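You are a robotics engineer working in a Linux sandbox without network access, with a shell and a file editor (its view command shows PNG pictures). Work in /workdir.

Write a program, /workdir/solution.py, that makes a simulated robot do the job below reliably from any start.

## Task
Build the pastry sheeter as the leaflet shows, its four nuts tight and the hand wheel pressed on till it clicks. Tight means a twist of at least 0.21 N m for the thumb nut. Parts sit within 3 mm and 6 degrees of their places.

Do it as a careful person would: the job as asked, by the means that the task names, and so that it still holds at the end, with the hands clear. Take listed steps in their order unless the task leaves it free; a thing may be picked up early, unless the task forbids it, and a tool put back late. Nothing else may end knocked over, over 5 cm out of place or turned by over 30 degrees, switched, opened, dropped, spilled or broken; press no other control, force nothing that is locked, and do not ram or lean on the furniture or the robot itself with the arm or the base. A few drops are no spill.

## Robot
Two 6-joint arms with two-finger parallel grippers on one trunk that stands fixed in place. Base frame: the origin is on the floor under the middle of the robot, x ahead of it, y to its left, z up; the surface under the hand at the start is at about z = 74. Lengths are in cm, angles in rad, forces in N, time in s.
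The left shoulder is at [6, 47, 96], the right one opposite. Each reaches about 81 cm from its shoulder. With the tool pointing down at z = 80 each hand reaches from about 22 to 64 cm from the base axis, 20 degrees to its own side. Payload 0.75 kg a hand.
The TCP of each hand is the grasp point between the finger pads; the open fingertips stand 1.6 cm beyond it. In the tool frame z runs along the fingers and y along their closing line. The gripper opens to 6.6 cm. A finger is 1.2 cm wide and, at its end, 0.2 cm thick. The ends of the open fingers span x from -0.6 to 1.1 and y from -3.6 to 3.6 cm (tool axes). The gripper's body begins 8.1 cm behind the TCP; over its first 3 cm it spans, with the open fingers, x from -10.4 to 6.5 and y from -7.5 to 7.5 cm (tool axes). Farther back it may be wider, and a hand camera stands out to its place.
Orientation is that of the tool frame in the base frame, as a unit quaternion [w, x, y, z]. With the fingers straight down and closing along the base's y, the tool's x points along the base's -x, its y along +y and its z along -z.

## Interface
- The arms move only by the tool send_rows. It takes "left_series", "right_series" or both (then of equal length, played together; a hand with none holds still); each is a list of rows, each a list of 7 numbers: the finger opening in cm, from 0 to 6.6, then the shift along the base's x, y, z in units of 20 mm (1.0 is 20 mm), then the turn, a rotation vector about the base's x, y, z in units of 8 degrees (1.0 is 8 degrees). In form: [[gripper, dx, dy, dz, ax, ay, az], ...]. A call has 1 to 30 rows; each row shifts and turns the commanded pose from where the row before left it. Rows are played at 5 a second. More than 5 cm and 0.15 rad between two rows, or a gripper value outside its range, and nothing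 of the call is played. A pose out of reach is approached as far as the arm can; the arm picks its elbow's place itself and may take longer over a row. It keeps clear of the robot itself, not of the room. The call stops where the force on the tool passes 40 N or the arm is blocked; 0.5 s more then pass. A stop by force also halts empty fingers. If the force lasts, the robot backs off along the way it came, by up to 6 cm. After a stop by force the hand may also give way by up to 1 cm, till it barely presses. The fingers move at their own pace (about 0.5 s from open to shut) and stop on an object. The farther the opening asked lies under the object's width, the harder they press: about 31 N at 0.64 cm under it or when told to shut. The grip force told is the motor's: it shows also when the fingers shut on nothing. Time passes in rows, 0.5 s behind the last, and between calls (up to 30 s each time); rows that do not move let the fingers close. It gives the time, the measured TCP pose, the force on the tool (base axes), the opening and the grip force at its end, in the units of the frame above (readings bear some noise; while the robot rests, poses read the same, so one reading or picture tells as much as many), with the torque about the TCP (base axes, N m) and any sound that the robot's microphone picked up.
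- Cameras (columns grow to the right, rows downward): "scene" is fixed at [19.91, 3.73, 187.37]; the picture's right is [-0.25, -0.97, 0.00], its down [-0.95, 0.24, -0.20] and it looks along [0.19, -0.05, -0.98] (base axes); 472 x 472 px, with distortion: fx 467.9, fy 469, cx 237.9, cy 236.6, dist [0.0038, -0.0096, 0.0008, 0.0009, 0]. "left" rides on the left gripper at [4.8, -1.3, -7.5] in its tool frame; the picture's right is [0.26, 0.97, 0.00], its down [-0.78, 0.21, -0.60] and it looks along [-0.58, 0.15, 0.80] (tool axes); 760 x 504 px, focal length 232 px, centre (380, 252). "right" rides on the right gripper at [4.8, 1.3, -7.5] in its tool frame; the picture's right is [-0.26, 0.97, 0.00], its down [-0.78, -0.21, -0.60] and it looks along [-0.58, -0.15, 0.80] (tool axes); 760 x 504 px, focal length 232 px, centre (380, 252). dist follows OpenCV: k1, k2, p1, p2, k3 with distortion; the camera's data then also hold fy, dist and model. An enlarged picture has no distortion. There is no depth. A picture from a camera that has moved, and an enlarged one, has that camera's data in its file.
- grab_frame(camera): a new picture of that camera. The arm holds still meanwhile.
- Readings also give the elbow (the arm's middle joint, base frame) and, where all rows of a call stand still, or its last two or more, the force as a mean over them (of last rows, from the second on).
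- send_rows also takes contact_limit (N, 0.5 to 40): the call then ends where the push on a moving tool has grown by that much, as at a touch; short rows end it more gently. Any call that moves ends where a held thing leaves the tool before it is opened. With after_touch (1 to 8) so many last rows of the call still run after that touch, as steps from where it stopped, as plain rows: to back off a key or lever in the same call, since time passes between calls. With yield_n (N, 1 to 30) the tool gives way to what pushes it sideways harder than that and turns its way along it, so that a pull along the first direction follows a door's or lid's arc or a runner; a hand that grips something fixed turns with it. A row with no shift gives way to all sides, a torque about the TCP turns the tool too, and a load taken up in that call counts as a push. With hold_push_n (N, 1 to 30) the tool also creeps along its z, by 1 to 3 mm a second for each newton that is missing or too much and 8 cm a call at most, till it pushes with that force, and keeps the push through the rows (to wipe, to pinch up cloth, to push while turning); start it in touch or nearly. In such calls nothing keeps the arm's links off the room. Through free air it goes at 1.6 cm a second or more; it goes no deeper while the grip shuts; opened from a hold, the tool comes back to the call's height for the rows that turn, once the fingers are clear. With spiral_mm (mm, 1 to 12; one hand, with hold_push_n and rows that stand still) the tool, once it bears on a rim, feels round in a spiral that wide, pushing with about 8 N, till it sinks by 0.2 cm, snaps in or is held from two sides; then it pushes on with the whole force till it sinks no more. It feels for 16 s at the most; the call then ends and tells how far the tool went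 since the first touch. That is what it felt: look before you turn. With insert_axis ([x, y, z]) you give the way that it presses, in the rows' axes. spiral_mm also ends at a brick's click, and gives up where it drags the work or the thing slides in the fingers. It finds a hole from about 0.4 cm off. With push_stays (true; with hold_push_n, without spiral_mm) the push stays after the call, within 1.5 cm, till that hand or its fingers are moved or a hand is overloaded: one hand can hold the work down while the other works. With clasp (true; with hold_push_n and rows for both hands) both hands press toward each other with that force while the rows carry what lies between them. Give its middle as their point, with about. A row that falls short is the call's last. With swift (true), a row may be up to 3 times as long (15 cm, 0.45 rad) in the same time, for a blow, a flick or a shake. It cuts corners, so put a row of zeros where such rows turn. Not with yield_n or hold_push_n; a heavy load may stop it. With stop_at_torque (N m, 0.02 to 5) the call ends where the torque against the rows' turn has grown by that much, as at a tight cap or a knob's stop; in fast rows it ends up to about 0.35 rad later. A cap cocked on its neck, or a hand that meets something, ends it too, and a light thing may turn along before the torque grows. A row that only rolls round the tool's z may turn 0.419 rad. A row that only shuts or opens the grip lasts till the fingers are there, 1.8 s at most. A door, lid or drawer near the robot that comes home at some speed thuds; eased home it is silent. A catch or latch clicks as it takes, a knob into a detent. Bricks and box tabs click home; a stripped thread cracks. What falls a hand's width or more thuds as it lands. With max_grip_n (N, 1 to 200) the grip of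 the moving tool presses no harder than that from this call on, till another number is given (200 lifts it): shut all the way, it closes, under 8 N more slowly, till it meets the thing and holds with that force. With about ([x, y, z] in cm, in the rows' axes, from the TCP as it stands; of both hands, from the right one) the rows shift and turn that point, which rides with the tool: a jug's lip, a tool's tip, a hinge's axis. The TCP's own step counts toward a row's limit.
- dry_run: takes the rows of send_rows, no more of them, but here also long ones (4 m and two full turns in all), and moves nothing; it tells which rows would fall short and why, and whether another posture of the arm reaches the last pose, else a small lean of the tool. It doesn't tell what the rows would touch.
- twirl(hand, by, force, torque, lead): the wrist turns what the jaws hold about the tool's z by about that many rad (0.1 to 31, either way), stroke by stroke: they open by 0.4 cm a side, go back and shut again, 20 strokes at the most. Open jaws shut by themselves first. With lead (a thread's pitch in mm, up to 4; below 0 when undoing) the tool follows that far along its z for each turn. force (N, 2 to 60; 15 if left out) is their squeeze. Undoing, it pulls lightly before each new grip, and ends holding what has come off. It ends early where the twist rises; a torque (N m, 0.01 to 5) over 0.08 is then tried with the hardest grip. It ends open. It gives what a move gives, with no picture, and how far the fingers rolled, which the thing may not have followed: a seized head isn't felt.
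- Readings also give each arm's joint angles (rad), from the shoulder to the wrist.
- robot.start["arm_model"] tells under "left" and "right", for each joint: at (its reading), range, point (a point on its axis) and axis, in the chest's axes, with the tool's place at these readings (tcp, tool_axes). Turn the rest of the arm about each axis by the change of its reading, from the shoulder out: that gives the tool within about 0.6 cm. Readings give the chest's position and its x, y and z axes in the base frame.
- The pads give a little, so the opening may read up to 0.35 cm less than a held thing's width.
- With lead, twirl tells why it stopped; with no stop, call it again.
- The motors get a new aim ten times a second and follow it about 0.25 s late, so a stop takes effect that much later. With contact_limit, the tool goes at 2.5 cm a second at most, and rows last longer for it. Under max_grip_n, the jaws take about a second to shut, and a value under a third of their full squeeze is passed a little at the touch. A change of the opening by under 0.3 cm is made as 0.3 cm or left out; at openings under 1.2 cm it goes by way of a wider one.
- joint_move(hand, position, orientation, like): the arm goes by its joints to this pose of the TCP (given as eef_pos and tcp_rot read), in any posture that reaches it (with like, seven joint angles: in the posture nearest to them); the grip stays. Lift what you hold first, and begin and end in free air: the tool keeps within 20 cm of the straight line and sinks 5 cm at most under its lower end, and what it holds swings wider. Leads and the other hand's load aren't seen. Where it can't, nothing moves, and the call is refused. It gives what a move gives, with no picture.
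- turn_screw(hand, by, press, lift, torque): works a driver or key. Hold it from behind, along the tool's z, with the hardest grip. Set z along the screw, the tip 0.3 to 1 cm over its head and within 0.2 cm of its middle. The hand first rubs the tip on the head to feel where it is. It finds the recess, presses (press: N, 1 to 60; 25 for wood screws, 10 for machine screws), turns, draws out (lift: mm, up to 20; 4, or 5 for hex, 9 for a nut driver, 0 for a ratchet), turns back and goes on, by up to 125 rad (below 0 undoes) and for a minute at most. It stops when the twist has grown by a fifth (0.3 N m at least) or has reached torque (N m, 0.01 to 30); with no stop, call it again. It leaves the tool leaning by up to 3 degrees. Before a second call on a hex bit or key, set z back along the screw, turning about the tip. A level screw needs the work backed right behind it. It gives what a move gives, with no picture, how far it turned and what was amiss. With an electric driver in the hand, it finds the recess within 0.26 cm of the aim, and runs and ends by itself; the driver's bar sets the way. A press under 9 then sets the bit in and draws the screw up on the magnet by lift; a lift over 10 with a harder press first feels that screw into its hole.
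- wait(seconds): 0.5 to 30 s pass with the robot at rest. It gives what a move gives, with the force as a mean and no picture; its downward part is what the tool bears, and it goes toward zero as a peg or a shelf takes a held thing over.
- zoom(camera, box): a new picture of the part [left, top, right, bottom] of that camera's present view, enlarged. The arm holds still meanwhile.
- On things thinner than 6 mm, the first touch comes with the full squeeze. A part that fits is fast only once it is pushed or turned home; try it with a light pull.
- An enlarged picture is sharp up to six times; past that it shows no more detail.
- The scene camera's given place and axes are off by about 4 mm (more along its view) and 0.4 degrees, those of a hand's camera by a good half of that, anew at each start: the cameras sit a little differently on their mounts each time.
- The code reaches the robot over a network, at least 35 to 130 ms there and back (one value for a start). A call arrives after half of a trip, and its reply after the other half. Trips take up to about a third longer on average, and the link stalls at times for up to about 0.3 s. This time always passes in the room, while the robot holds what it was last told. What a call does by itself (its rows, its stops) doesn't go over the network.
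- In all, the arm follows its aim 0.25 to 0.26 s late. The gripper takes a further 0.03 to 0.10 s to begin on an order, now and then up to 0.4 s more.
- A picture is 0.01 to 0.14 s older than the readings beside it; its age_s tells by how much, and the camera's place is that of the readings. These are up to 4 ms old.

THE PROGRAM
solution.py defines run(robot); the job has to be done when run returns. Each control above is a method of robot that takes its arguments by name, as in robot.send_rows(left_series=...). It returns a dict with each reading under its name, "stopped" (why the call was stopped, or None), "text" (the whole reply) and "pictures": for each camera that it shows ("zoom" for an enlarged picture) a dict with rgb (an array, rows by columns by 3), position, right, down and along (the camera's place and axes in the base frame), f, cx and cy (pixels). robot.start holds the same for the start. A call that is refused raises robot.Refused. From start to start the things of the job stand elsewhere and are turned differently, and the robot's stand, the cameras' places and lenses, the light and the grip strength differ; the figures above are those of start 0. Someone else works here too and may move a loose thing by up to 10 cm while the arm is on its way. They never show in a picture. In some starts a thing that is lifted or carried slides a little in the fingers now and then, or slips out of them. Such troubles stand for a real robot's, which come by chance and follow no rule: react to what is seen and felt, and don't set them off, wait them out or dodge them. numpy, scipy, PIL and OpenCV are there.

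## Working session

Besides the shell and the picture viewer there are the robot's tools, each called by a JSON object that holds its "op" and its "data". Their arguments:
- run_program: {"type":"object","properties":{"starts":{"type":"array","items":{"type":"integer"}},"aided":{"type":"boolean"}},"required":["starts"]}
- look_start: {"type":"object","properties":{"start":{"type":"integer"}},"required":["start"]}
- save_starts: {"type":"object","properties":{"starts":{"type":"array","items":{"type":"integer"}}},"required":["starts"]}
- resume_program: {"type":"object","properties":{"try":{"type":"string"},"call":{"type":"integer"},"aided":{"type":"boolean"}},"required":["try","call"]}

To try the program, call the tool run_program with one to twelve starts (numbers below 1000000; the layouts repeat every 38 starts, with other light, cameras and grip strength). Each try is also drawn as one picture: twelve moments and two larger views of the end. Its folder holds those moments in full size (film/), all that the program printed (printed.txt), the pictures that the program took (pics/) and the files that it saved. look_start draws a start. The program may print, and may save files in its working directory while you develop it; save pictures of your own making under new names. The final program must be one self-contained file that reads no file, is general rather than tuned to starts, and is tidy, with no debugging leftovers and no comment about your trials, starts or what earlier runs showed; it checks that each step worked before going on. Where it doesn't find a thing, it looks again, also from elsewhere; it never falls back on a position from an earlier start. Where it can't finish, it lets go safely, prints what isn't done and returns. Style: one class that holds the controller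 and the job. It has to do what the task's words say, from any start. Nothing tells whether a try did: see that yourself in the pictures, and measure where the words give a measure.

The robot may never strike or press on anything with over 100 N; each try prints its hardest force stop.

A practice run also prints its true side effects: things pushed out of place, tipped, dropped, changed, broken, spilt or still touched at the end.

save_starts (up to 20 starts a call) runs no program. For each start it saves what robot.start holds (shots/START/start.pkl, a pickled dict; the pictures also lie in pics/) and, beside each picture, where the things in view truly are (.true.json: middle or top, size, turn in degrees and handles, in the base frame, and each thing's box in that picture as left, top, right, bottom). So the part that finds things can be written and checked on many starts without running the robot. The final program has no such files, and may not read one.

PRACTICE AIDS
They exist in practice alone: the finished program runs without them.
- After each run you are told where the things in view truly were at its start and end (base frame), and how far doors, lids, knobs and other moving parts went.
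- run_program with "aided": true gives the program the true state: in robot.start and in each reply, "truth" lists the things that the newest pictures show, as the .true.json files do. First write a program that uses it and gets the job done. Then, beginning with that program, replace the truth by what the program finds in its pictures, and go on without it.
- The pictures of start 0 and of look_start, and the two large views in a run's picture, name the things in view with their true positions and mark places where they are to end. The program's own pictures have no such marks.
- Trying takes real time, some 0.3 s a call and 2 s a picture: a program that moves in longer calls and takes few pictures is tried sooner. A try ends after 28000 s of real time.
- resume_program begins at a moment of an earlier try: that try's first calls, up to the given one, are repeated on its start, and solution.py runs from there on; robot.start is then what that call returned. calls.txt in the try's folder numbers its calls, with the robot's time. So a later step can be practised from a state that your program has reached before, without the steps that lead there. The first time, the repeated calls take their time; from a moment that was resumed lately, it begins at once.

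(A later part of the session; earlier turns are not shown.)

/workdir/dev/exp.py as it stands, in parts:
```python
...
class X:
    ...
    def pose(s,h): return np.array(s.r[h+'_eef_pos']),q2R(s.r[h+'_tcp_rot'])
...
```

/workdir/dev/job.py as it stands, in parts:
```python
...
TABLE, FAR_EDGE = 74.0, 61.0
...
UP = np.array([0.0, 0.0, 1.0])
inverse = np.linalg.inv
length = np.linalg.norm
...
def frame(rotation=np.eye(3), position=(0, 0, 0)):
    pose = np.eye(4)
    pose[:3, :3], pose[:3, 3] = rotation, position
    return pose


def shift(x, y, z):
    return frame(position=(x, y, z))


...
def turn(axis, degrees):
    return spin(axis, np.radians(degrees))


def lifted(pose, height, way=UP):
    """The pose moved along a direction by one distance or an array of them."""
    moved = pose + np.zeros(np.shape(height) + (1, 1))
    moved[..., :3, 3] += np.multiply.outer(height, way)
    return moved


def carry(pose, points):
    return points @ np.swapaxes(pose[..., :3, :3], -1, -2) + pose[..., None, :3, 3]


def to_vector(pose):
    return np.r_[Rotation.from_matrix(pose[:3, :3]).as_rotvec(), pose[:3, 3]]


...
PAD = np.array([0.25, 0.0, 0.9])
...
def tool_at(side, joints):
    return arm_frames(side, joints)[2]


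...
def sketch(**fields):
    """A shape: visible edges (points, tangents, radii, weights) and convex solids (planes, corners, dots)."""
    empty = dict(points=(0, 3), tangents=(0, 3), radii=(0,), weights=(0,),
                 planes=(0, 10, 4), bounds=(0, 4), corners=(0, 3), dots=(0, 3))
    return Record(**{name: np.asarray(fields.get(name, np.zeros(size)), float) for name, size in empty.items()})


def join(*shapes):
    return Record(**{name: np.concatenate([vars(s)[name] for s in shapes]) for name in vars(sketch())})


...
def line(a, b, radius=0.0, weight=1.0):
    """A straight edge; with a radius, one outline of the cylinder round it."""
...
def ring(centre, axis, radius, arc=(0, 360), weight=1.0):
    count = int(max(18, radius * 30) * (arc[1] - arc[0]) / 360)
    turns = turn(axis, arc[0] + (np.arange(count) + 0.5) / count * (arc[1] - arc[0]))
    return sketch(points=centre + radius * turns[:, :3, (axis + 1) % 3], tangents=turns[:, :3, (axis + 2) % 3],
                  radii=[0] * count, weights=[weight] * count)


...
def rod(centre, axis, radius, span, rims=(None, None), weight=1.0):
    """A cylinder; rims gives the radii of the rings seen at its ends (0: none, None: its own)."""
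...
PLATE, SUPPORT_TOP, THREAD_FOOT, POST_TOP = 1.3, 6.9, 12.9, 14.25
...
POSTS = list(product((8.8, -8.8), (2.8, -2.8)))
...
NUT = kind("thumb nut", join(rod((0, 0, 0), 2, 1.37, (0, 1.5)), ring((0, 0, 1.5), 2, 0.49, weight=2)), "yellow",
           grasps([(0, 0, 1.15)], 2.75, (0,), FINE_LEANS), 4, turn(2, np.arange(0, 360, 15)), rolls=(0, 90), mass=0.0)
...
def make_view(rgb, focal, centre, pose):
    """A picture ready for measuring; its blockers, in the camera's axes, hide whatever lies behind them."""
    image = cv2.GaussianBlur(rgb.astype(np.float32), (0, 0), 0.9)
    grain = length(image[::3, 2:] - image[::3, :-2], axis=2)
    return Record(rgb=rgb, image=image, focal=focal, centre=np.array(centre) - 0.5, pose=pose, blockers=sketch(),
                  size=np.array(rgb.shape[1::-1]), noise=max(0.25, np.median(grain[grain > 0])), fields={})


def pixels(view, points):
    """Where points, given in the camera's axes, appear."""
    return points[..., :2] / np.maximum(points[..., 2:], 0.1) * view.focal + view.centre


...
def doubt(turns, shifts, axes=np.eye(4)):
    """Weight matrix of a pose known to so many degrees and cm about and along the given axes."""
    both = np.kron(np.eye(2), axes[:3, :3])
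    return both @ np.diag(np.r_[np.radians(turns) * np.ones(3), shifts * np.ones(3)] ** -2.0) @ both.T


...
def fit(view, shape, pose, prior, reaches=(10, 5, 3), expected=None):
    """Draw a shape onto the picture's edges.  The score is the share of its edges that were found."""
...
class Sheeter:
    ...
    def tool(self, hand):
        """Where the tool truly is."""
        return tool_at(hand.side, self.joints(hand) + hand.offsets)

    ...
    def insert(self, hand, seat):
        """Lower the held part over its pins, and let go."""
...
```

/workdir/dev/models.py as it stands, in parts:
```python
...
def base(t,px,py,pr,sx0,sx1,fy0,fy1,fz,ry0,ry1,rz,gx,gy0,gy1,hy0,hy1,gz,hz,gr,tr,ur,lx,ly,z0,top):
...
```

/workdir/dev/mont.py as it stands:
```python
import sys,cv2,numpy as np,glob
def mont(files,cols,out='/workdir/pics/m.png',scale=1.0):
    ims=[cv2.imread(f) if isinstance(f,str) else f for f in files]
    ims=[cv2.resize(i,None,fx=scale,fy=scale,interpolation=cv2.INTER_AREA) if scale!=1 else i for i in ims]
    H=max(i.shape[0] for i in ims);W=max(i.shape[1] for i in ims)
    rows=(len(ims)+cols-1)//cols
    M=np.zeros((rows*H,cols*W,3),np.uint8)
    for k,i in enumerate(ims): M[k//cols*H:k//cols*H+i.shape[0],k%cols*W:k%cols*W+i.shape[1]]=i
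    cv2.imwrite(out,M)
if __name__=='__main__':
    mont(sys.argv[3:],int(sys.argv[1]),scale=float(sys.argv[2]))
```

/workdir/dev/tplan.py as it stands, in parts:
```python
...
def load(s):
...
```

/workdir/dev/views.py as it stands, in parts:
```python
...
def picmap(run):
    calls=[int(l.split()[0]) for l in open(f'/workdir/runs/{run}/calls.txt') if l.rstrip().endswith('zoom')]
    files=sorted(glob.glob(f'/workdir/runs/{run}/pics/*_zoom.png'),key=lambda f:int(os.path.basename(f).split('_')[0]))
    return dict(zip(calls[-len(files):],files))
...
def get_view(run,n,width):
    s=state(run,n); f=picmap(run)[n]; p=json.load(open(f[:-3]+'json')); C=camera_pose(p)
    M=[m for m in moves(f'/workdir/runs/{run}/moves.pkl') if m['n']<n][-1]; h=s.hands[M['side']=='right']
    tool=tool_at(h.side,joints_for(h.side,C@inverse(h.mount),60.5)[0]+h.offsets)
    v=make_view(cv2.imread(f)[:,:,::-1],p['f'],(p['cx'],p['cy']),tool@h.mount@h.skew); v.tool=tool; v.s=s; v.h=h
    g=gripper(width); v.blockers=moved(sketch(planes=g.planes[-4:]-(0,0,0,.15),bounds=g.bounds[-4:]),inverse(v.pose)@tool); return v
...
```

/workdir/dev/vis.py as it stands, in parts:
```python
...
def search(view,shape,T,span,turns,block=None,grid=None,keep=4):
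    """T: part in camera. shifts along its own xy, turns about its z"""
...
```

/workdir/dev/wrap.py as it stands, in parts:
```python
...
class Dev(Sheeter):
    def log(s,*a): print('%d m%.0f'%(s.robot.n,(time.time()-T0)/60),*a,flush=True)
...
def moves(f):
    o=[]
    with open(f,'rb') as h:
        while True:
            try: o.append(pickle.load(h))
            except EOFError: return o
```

View /workdir/pics/m.png

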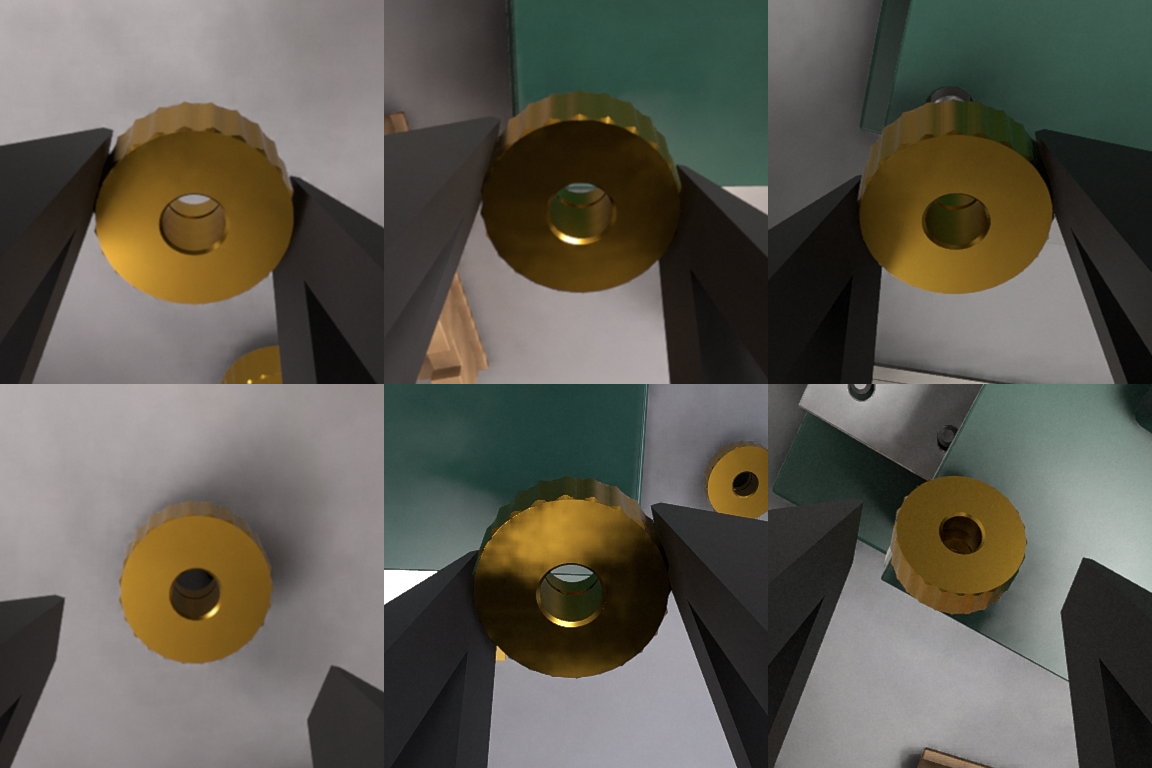

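```bash
cd /workdir; export OMP_NUM_THREADS=1 OPENBLAS_NUM_THREADS=1; cat > dev/nutfit.py <<'E'
import sys; sys.path.insert(0,'/workdir/dev')
from views import *
from mont import mont
import job
loc=job.locate=__import__('wrap')._locate
def nut(r=1.38,z0=0.5,rt=None,rh=.485,rb=None):
    return join(rod((0,0,0),2,r,(z0,1.5),(rb,rt)),ring((0,0,1.5),2,rh,weight=2))
models={'old':NUT.shape,'new':nut(),'n2':nut(1.39,.55,1.35),'n3':nut(1.38,.6,1.36)}
data=[]
for run in ('036_start0','036_start7','036_start8'):
    L=open(f'/workdir/runs/{run}/log.txt').read().splitlines()
    for i,l in enumerate(L):
        if 'feel thumb' in l and 'shut' in L[i-2]:
            n=int(l.split()[0]); lean=[float(re.search(r'/([+-]\d+)',x)[1]) for x in L[:i] if 'plan thumb' in x][-1]
            n2=[int(x.split()[0]) for x in L[i+1:] if 'feel thumb' in x][:1]
            seek=[x for x in L[i:i+14] if 'SEEK' in x]
            data.append((run,[n]+n2,lean,seek[0].split('SEEK')[1][:18] if seek else ''))
for run,ns,lean,seek in data:
    g=min(NUT.grasps,key=lambda g:abs(np.degrees(np.arcsin(g.pose[0,2]))-lean))
    for n in ns:
        v=get_view(run,n,2.7); out=''
        for k,m in models.items():
            poses=v.tool@shift(*PAD)@turn(1,[0,-7,7])@shift(*-PAD)@inverse(g.pose)
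            f=loc(v,m,poses,.9,doubt((0.8,6,0.8),(0.6,0.1,0.6),v.tool),v.tool[:3,::2].T)
            d=to_vector(inverse(poses[0])@f.pose); out+=' | %.2f %5.1f %5.1f %5.1f %5.1f'%(f.score,*d[3:]*10,np.degrees(d[1]))
        print(run[-1],n,'%3.0f'%lean,out,seek)
E
python3 dev/nutfit.py
```

```text
0 496  15  | 0.77   0.8  -0.0   1.3  -0.2 | 0.94   0.9  -0.1   1.2   0.0 | 0.90   0.3   0.1   1.9  -0.7 | 0.82  -0.5   0.2   2.4   0.4 
0 501  15  | 0.68   0.9  -0.1   1.2  -0.2 | 0.77   0.8  -0.1   1.2   0.3 | 0.76   0.3   0.1   1.9  -0.4 | 0.70  -0.6   0.2   2.4   0.7 
0 803  -5  | 0.56   1.1  -0.3  -0.5  -2.9 | 0.67  -0.6  -0.1   1.0   1.5 | 0.68  -0.6  -0.0   1.8  -0.3 | 0.70  -1.0   0.1   2.0   1.4  [ 3.7  1.1 -5.8] 
0 809  -5  | 0.60   1.3  -0.3  -0.6  -3.6 | 0.67  -0.6  -0.1   1.0   1.5 | 0.72  -0.6  -0.0   1.9  -0.4 | 0.71  -1.0   0.0   2.0   1.1  [ 3.7  1.1 -5.8] 
0 842  -5  | 0.58   1.3  -0.3  -0.9  -3.2 | 0.73  -0.3  -0.1   0.4   1.2 | 0.69  -0.2   0.1   1.2  -0.8 | 0.72  -0.7   0.1   1.3   0.8  [-3.  -0.8 -6.2] 
0 848  -5  | 0.60   1.4  -0.3  -1.0  -3.6 | 0.67  -0.3  -0.1   0.6   0.9 | 0.74  -0.4   0.0   1.5  -0.8 | 0.73  -0.9   0.1   1.7   0.9  [-3.  -0.8 -6.2] 
0 981 -15  | 0.64   0.0  -0.2   0.4  -0.8 | 0.69  -0.7  -0.2   0.6   2.4 | 0.63  -0.5  -0.1   1.7  -0.1 | 0.69  -0.7  -0.1   1.4   1.2 
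0 986 -15  | 0.84  -0.0  -0.2   0.4  -0.8 | 0.82  -0.4  -0.1   0.4   0.7 | 0.84  -0.4   0.0   1.8  -0.7 | 0.85  -0.6  -0.0   1.5   0.6 
0 1003 -10  | 0.63   0.1   0.5   0.0  -2.3 | 0.67  -1.2   0.3   1.0   1.6 | 0.70  -1.1   0.1   2.0  -0.1 | 0.71  -1.5   0.1   2.0   1.3  [-1.7  1.5 -6.4] 
0 1008 -10  | 0.62   0.1   0.5   0.1  -2.2 | 0.63  -1.5   0.3   1.4   2.3 | 0.70  -1.3   0.1   2.1   0.5 | 0.69  -1.7   0.1   2.3   2.0  [-1.7  1.5 -6.4] 
7 588   0  | 0.51   3.5   0.7  -2.8  -5.3 | 0.70   0.5   0.4  -0.1   0.7 | 0.68   0.5   0.2   0.7  -1.1 | 0.71  -0.2   0.1   1.0   0.7  [-3.3 -0.4 -7.7] 
7 593   0  | 0.52   3.3   0.7  -2.6  -4.9 | 0.68   0.5   0.3  -0.1   0.8 | 0.71   0.4   0.2   0.6  -0.7 | 0.69  -0.1   0.1   0.9   0.9  [-3.3 -0.4 -7.7] 
7 730  15  | 0.73   0.8   0.3  -0.2  -0.6 | 0.92   0.8   0.3  -0.3  -0.2 | 0.85   0.3   0.1   0.4  -1.0 | 0.80  -0.7   0.0   1.0   0.4 
7 735  15  | 0.72   1.3   0.3  -0.7  -1.1 | 0.93   0.8   0.3  -0.5  -0.3 | 0.84   0.3   0.2   0.3  -1.0 | 0.81  -0.7   0.0   0.9   0.4 
7 981 -10  | 0.55   0.8  -0.7  -0.6  -1.5 | 0.64  -0.2  -0.5   0.1   1.9 | 0.62  -0.0  -0.3   1.0  -0.5 | 0.64  -0.4  -0.2   1.0   1.2  [-0.7 -0.1 -5.6] 
7 986 -10  | 0.57   0.5  -0.5  -0.3  -0.8 | 0.61  -0.1  -0.5  -0.0   1.4 | 0.64  -0.1  -0.3   1.1  -0.3 | 0.64  -0.4  -0.3   1.0   1.2  [-0.7 -0.1 -5.6] 
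7 1134  20  | 0.55   0.8  -0.5  -0.9  -0.2 | 0.67   0.2  -0.5  -0.6   0.5 | 0.71  -0.4  -0.3   0.0  -0.1 | 0.61  -1.7  -0.1   0.8   1.2 
7 1139  20  | 0.59   0.8  -0.5  -1.0  -0.4 | 0.70   0.2  -0.5  -0.7   0.4 | 0.70  -0.5  -0.3   0.1  -0.1 | 0.61  -1.4  -0.2   0.6   0.9 
8 593   5  | 0.64  -0.2   0.1   0.2  -0.2 | 0.73  -0.4   0.1   0.2   0.6 | 0.73  -0.8   0.2   1.1  -0.6 | 0.70  -1.5   0.4   1.6   0.9 
8 598   5  | 0.53   3.3  -0.4  -3.2  -5.1 | 0.73  -0.3   0.1  -0.0   0.3 | 0.75  -0.8   0.2   1.0  -0.5 | 0.74  -1.5   0.3   1.4   1.0 
8 634   5  | 0.63   0.4   0.1   0.3  -0.6 | 0.73  -0.1   0.1   0.7   0.6 | 0.73  -0.4   0.2   1.5  -0.5 | 0.71  -1.3   0.4   2.0   1.3 
8 639   5  | 0.51   2.1  -0.1  -1.3  -3.3 | 0.69  -0.2   0.1   0.6   0.5 | 0.73  -0.6   0.2   1.6  -0.4 | 0.70  -1.2   0.3   1.9   0.9 
8 800  35  | 0.59   0.5   0.1  -0.5  -0.5 | 0.75   0.5   0.1  -0.5  -0.4 | 0.72  -0.7  -0.1   0.1  -0.6 | 0.61  -0.7  -0.0   0.1  -0.3 
8 805  35  | 0.65   1.0   0.2  -0.7  -0.7 | 0.80   0.5   0.1  -0.5  -0.3 | 0.79  -0.7  -0.1   0.1  -0.5 | 0.69  -0.6  -0.0  -0.0  -0.3 
8 952 -15  | 0.66  -0.6   0.2   1.7  -0.9 | 0.65  -1.4   0.2   1.8   2.6 | 0.66  -0.9   0.0   3.0  -0.8 | 0.64  -1.3   0.1   2.8   1.2  [ 0.5 -3.3 -7.8] 
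8 958 -15  | 0.75  -0.6   0.1   1.9  -1.2 | 0.72  -1.1   0.1   2.0   1.2 | 0.76  -1.0  -0.0   3.2  -0.5 | 0.76  -1.2  -0.0   2.9   0.4  [ 0.5 -3.3 -7.8] 
```

```bash
cd /workdir; export OMP_NUM_THREADS=1 OPENBLAS_NUM_THREADS=1; cat > dev/nutfit2.py <<'E'
import sys; sys.path.insert(0,'/workdir/dev')
from views import *
import job
loc=job.locate=__import__('wrap')._locate
def parts(rs,rb,z0,rt,rh):
    return [join(*(line((0,0,z0),(0,0,1.42),s*rs) for s in(1,-1))),ring((0,0,z0),2,rb),ring((0,0,1.5),2,rt),ring((0,0,1.5),2,rh,weight=2)]
def nut(*p):
    b=rod((0,0,0),2,1.38,(p[2],1.5)); body=sketch(planes=b.planes,bounds=b.bounds,corners=b.corners,dots=b.dots)
    return join(body,*parts(*p)),body
V=[]
for run in ('036_start0','036_start7','036_start8'):
    L=open(f'/workdir/runs/{run}/log.txt').read().splitlines()
    pm=picmap(run)
    for i,l in enumerate(L):
        if 'sight thumb' in l and 'sight thumb' in L[i-2] and float(l.split()[5])>.5: V.append(('T',run,int(l.split()[0])))
    S=[int(l.split()[0])+2 for l in L if 'SCREW' in l and float(l.split()[8])<5.5]
    V+=[('P',run,n) for n in S[::2] if n in pm]
D=[]
for k,run,n in V:
    v=get_view(run,n,4.0); s=v.s
    if k=='P':
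        c=min((s.base@shift(x,y,THREAD_FOOT) for x,y in POSTS),key=lambda p:length(p[:3,3]-v.tool[:3,3]))
        f=loc(v,nut(1.38,1.38,.5,1.37,.485)[0],lifted(c,np.arange(0,.8,.2)),.3,doubt((.3,.3,20),(1,1,1)))
    else:
        c=shift(*carry(v.tool,PAD[None])[0,:2],TABLE); f=loc(v,nut(1.38,1.38,.5,1.37,.485)[0],c[None],.8,doubt((.3,.3,20),(1,1,1)))
    if f.score>.55: D.append([k,run,n,v,c,f.pose])
p=np.array([1.38,1.38,.5,1.37,.485])
def total(p,upd=False):
    m=nut(*p)[0]; sc=[]
    for d in D:
        f=fit(d[3],m,d[5],doubt((.3,.3,20),1),(5,3),frame(d[4][:3,:3],d[5][:3,3])); sc.append(f.score)
        if upd: d[5]=f.pose
    return np.mean(sc)
best=total(p,True); print(len(D),best)
for it in range(3):
    for j,st in ((0,.012),(1,.015),(2,.03),(3,.012),(4,.01)):
        for sg in (1,-1):
            while True:
                q=p.copy(); q[j]+=sg*st; t=total(q)
                if t>best+1e-3: p=q; best=total(p,True)
                else: break
    print(p.round(3).tolist(),best)
for k,run,n,v,c,pose in D:
    ray=pose[:3,3]+UP-v.pose[:3,3]; h=ray[:2]/length(ray[:2]); e=(pose-c)[:3,3]*10
    print(k,run[-1],n,'ang %.0f'%np.degrees(np.arctan2(length(ray[:2]),-ray[2])),('along %.1f side %.1f'%(e[:2]@h,h[0]*e[1]-h[1]*e[0]) if k=='P' else ''),'z %.1f'%e[2],end=' ; ')
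E
time python3 dev/nutfit2.py
```

```text
49 0.7213564096279012
[1.404, 1.38, 0.5, 1.37, 0.485] 0.738580845311082
[1.404, 1.38, 0.5, 1.37, 0.485] 0.738580845311082
[1.404, 1.38, 0.5, 1.37, 0.485] 0.738580845311082
T 0 490 ang 35  z -1.0 ; T 0 797 ang 19  z -1.3 ; T 0 836 ang 19  z -1.8 ; T 0 974 ang 12  z -1.6 ; T 0 997 ang 17  z -2.0 ; P 0 554 ang 58 along 1.2 side 0.0 z 5.1 ; P 0 569 ang 59 along 0.9 side -0.2 z 3.8 ; P 0 586 ang 59 along 1.0 side -0.1 z 2.9 ; P 0 617 ang 58 along 1.0 side -0.1 z 1.8 ; P 0 645 ang 58 along 0.9 side 0.0 z 1.0 ; P 0 673 ang 59 along 1.0 side 0.0 z -0.3 ; P 0 718 ang 60 along 1.0 side 0.1 z -0.3 ; P 0 750 ang 59 along 1.0 side -0.3 z 0.1 ; P 0 790 ang 60 along 0.9 side -0.1 z 0.2 ; P 0 909 ang 30 along 0.6 side -0.0 z 2.9 ; P 0 948 ang 30 along 0.6 side -0.2 z 0.4 ; P 0 1041 ang 32 along 1.1 side -0.8 z 4.5 ; P 0 1064 ang 31 along 1.1 side -0.9 z 2.0 ; P 0 1114 ang 31 along 1.0 side -0.6 z -0.0 ; T 7 577 ang 19  z -2.4 ; T 7 721 ang 33  z -1.7 ; T 7 972 ang 14  z -1.0 ; T 7 1128 ang 38  z -1.1 ; P 7 647 ang 30 along 0.3 side 0.4 z 3.6 ; P 7 672 ang 30 along 0.4 side 0.7 z 1.3 ; P 7 714 ang 31 along 0.7 side -0.5 z -0.2 ; P 7 826 ang 58 along 1.5 side 0.9 z 3.9 ; P 7 843 ang 59 along 1.5 side 0.6 z 2.8 ; P 7 874 ang 58 along 1.5 side 0.7 z 2.2 ; P 7 904 ang 58 along 1.4 side 0.9 z 1.0 ; P 7 947 ang 59 along 1.2 side 1.0 z 0.5 ; P 7 964 ang 59 along 0.9 side -0.7 z 0.0 ; P 7 1075 ang 30 along 0.0 side -0.6 z 2.0 ; P 7 1121 ang 31 along -0.1 side -0.1 z 0.6 ; P 7 1215 ang 59 along 0.8 side -0.1 z 4.4 ; P 7 1232 ang 59 along 0.7 side 0.0 z 3.2 ; P 7 1250 ang 59 along 0.7 side -0.1 z 2.4 ; P 7 1281 ang 58 along 0.6 side -0.2 z 1.6 ; P 7 1309 ang 60 along 0.6 side -0.1 z 0.6 ; P 7 1335 ang 59 along 1.1 side 0.2 z 0.7 ; T 8 584 ang 27  z -2.6 ;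 T 8 626 ang 27  z -2.4 ; T 8 791 ang 52  z -2.9 ; T 8 943 ang 11  z -4.4 ; P 8 692 ang 31 along 0.9 side 0.6 z 2.9 ; P 8 734 ang 31 along 0.6 side 0.5 z 0.7 ; P 8 782 ang 30 along 0.9 side -0.8 z -0.9 ; P 8 865 ang 31 along 0.6 side 0.7 z 2.1 ; P 8 916 ang 30 along 0.6 side 0.6 z -0.4 ; 
real	0m19.750s
user	0m18.714s
sys	0m0.912s
```

```bash
cd /workdir; export OMP_NUM_THREADS=1 OPENBLAS_NUM_THREADS=1; cat > dev/slips.py <<'E'
import sys; sys.path.insert(0,'/workdir/dev')
from views import *
for d in sorted(glob.glob('/workdir/runs/0*')):
    if d.split('/')[-1]<(sys.argv[1] if len(sys.argv)>1 else '0') or not os.path.exists(d+'/moves.pkl') or not os.path.exists(d+'/log.txt'): continue
    M=moves(d+'/moves.pkl'); L=open(d+'/log.txt').read().splitlines()
    picks=sum(1 for a,b in zip(M,M[1:]) if b['held'] and not a['held'])
    out=[]
    for l in L:
        if 'STOP' in l and 'left the' in l or 'STOP' in l and 'no longer' in l or 'STOP' in l and 'held' in l and 'two sides' not in l:
            n=int(l.split()[1]); k=max(i for i,m in enumerate(M) if m['n']<=n); m=M[k]; j=k
            while j and M[j]['held']: j-=1
            p,p0=tool_at(m['side'],m['q'])[:3,3],tool_at(M[j]['side'],M[j]['q'])[:3,3]
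            out.append('%d %s z%.0f d%.0f t%.0f'%(n,m['held'],p[2]-74,length((p-p0)[:2]),m.get('t',0)-M[j].get('t',0)))
    if picks>2: print(d.split('/')[-1],picks,out)
E
python3 dev/slips.py; grep -h "STOP" runs/036*/log.txt | cut -c12-110 | grep -v sank | head -5
```

```text
016_start19 4 []
017_start14 3 []
017_start19 7 []
017_start5 3 []
023_start14 22 []
023_start19 23 []
030_start14 4 []
036_start0 21 []
036_start5 3 []
036_start7 24 ['301 long-axle roller z7 d0 t2']
036_start8 22 ['456 white block z20 d0 t4', '480 white block z6 d0 t2']
 send_rows stopped in row 1 (left hand): the held thing left the tool; the commanded pose is now th
5 send_rows stopped in row 9 (right hand): the force on the tool passed its limit at 40 N (the read
 send_rows stopped in row 6 (right hand): the held thing left the tool; the commanded pose is now t
 send_rows stopped in row 4 (right hand): the held thing left the tool; the commanded pose is now t
```

```bash
cd /workdir; export OMP_NUM_THREADS=1 OPENBLAS_NUM_THREADS=1; python3 - <<'E'
import sys; sys.path.insert(0,'/workdir/dev')
from views import *
from mont import mont
import collections
v=make_view(*pickle.load(open('runs/036_start0/scene.pkl','rb')))
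p=pixels(v,carry(inverse(v.pose),np.array([[54,-30,75.]])))[0].astype(int)
a=cv2.resize(v.rgb[p[1]-90:p[1]+90,p[0]-110:p[0]+110,::-1],None,fx=3,fy=3,interpolation=cv2.INTER_CUBIC)
mont([a],1)
S=collections.defaultdict(list)
for f in glob.glob('runs/03[6]*/log.txt')+glob.glob('runs/023*/log.txt'):
    for l in open(f):
        m=re.match(r'\s+\d+ (sight|feel|check_seated) (.*) sc ([\d.]+)',l)
        if m: S[m[1],m[2]].append(float(m[3]))
for k in sorted(S): print(k,np.sort(S[k])[:4],np.median(S[k]).round(2))
E
grep -A12 "^   STOP 456" runs/036_start8/log.txt | cut -c1-130
```

```text
('check_seated', 'black blo') [0.49 0.53 0.53 0.55] 0.6
('check_seated', 'bridge pl') [0.64 0.69 0.7 ] 0.69
('check_seated', 'dough bed') [0.77 0.78 0.78 0.78] 0.8
('check_seated', 'dough gui') [0.74 0.74 0.76 0.77] 0.79
('check_seated', 'long-axle') [0.55 0.58 0.7  0.71] 0.7
('check_seated', 'red block') [0.6  0.62 0.64 0.65] 0.68
('check_seated', 'short-axl') [0.56 0.64 0.66 0.67] 0.66
('check_seated', 'thumb nut') [0.19 0.28 0.42 0.57] 0.6
('check_seated', 'white blo') [0.65 0.66 0.74 0.76] 0.8
('feel', 'black blo') [0.49 0.53 0.55 0.56] 0.62
('feel', 'bridge pl') [0.64 0.65 0.65 0.65] 0.69
('feel', 'dough bed') [0.63 0.63 0.63 0.64] 0.74
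('feel', 'dough gui') [0.62 0.64 0.64 0.64] 0.7
('feel', 'hand whee') [0.47 0.49 0.51 0.52] 0.51
('feel', 'long-axle') [0.56 0.58 0.59 0.62] 0.65
('feel', 'red block') [0.62 0.65 0.65 0.65] 0.72
('feel', 'short-axl') [0.5  0.52 0.6  0.63] 0.64
('feel', 'thumb nut') [0.5  0.52 0.54 0.54] 0.6
('feel', 'white blo') [0.54 0.54 0.58 0.62] 0.72
('sight', 'black blo') [0.52 0.54 0.59 0.6 ] 0.66
('sight', 'bridge pl') [0.64 0.65 0.65 0.66] 0.68
('sight', 'dough bed') [0.37 0.39 0.42 0.43] 0.76
('sight', 'dough gui') [0.69 0.7  0.71 0.72] 0.79
('sight', 'hand whee') [0.48 0.51 0.64 0.66] 0.57
('sight', 'long-axle') [0.53 0.53 0.56 0.59] 0.72
('sight', 'red block') [0.63 0.64 0.65 0.65] 0.72
('sight', 'short-axl') [0.44 0.45 0.55 0.59] 0.62
('sight', 'thumb nut') [0.53 0.55 0.57 0.59] 0.66
('sight', 'white blo') [0.44 0.7  0.71 0.71] 0.81
   STOP 456 send_rows stopped in row 6 (right hand): the held thing left the tool; the commanded pose is now the measured 
trouble: stopped in row 6 (right hand): the held thing left the tool; the commanded pose is now the measured one
456 m12 RECOVER [4.63, 0.0]
    458 slide [0.5 0.7 2.7] F[-2. -2. -9.] d44.0
468 m12 survey brpl(40,-31) hawh(54,-37) thnu(24,-4) thnu(25,-12) thnu(46,14) thnu(55,12) whbl(34,-35)
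470 m12 plan white block 1s cost 9.8 right +0.0/+0 via [27.  1. 74.] table
    473 make_out white blo sc 0.81 n 171 mm[ 1.7 -1.2  4.2] deg[-2.3 -2.4  0.9]
    473 make_out white blo sc 0.62 n 186 mm[ 1.1 -0.   3. ] deg[-2.1  1.3  1.7]
    473 make_out white blo sc 0.63 n 173 mm[ 1.7 -0.9 -3. ] deg[-2.3 -1.3 -1.6]
    473 make_out white blo sc 0.73 n 188 mm[ 0.6  0.2 -4.2] deg[-2.3  2.4 -0.9]
    474 slide [-0.6  1.   0.2] F[4. 1. 7.] d30.0
    475 sight white blo sc 0.71 n 176 mm[-0.4  0.3  0.2] deg[-0.2 -0.5 -0.2]
    476 settle 1 mm[ 0.2 -0.6  0.8] deg[ 0.2  0.2 -0.1]
```

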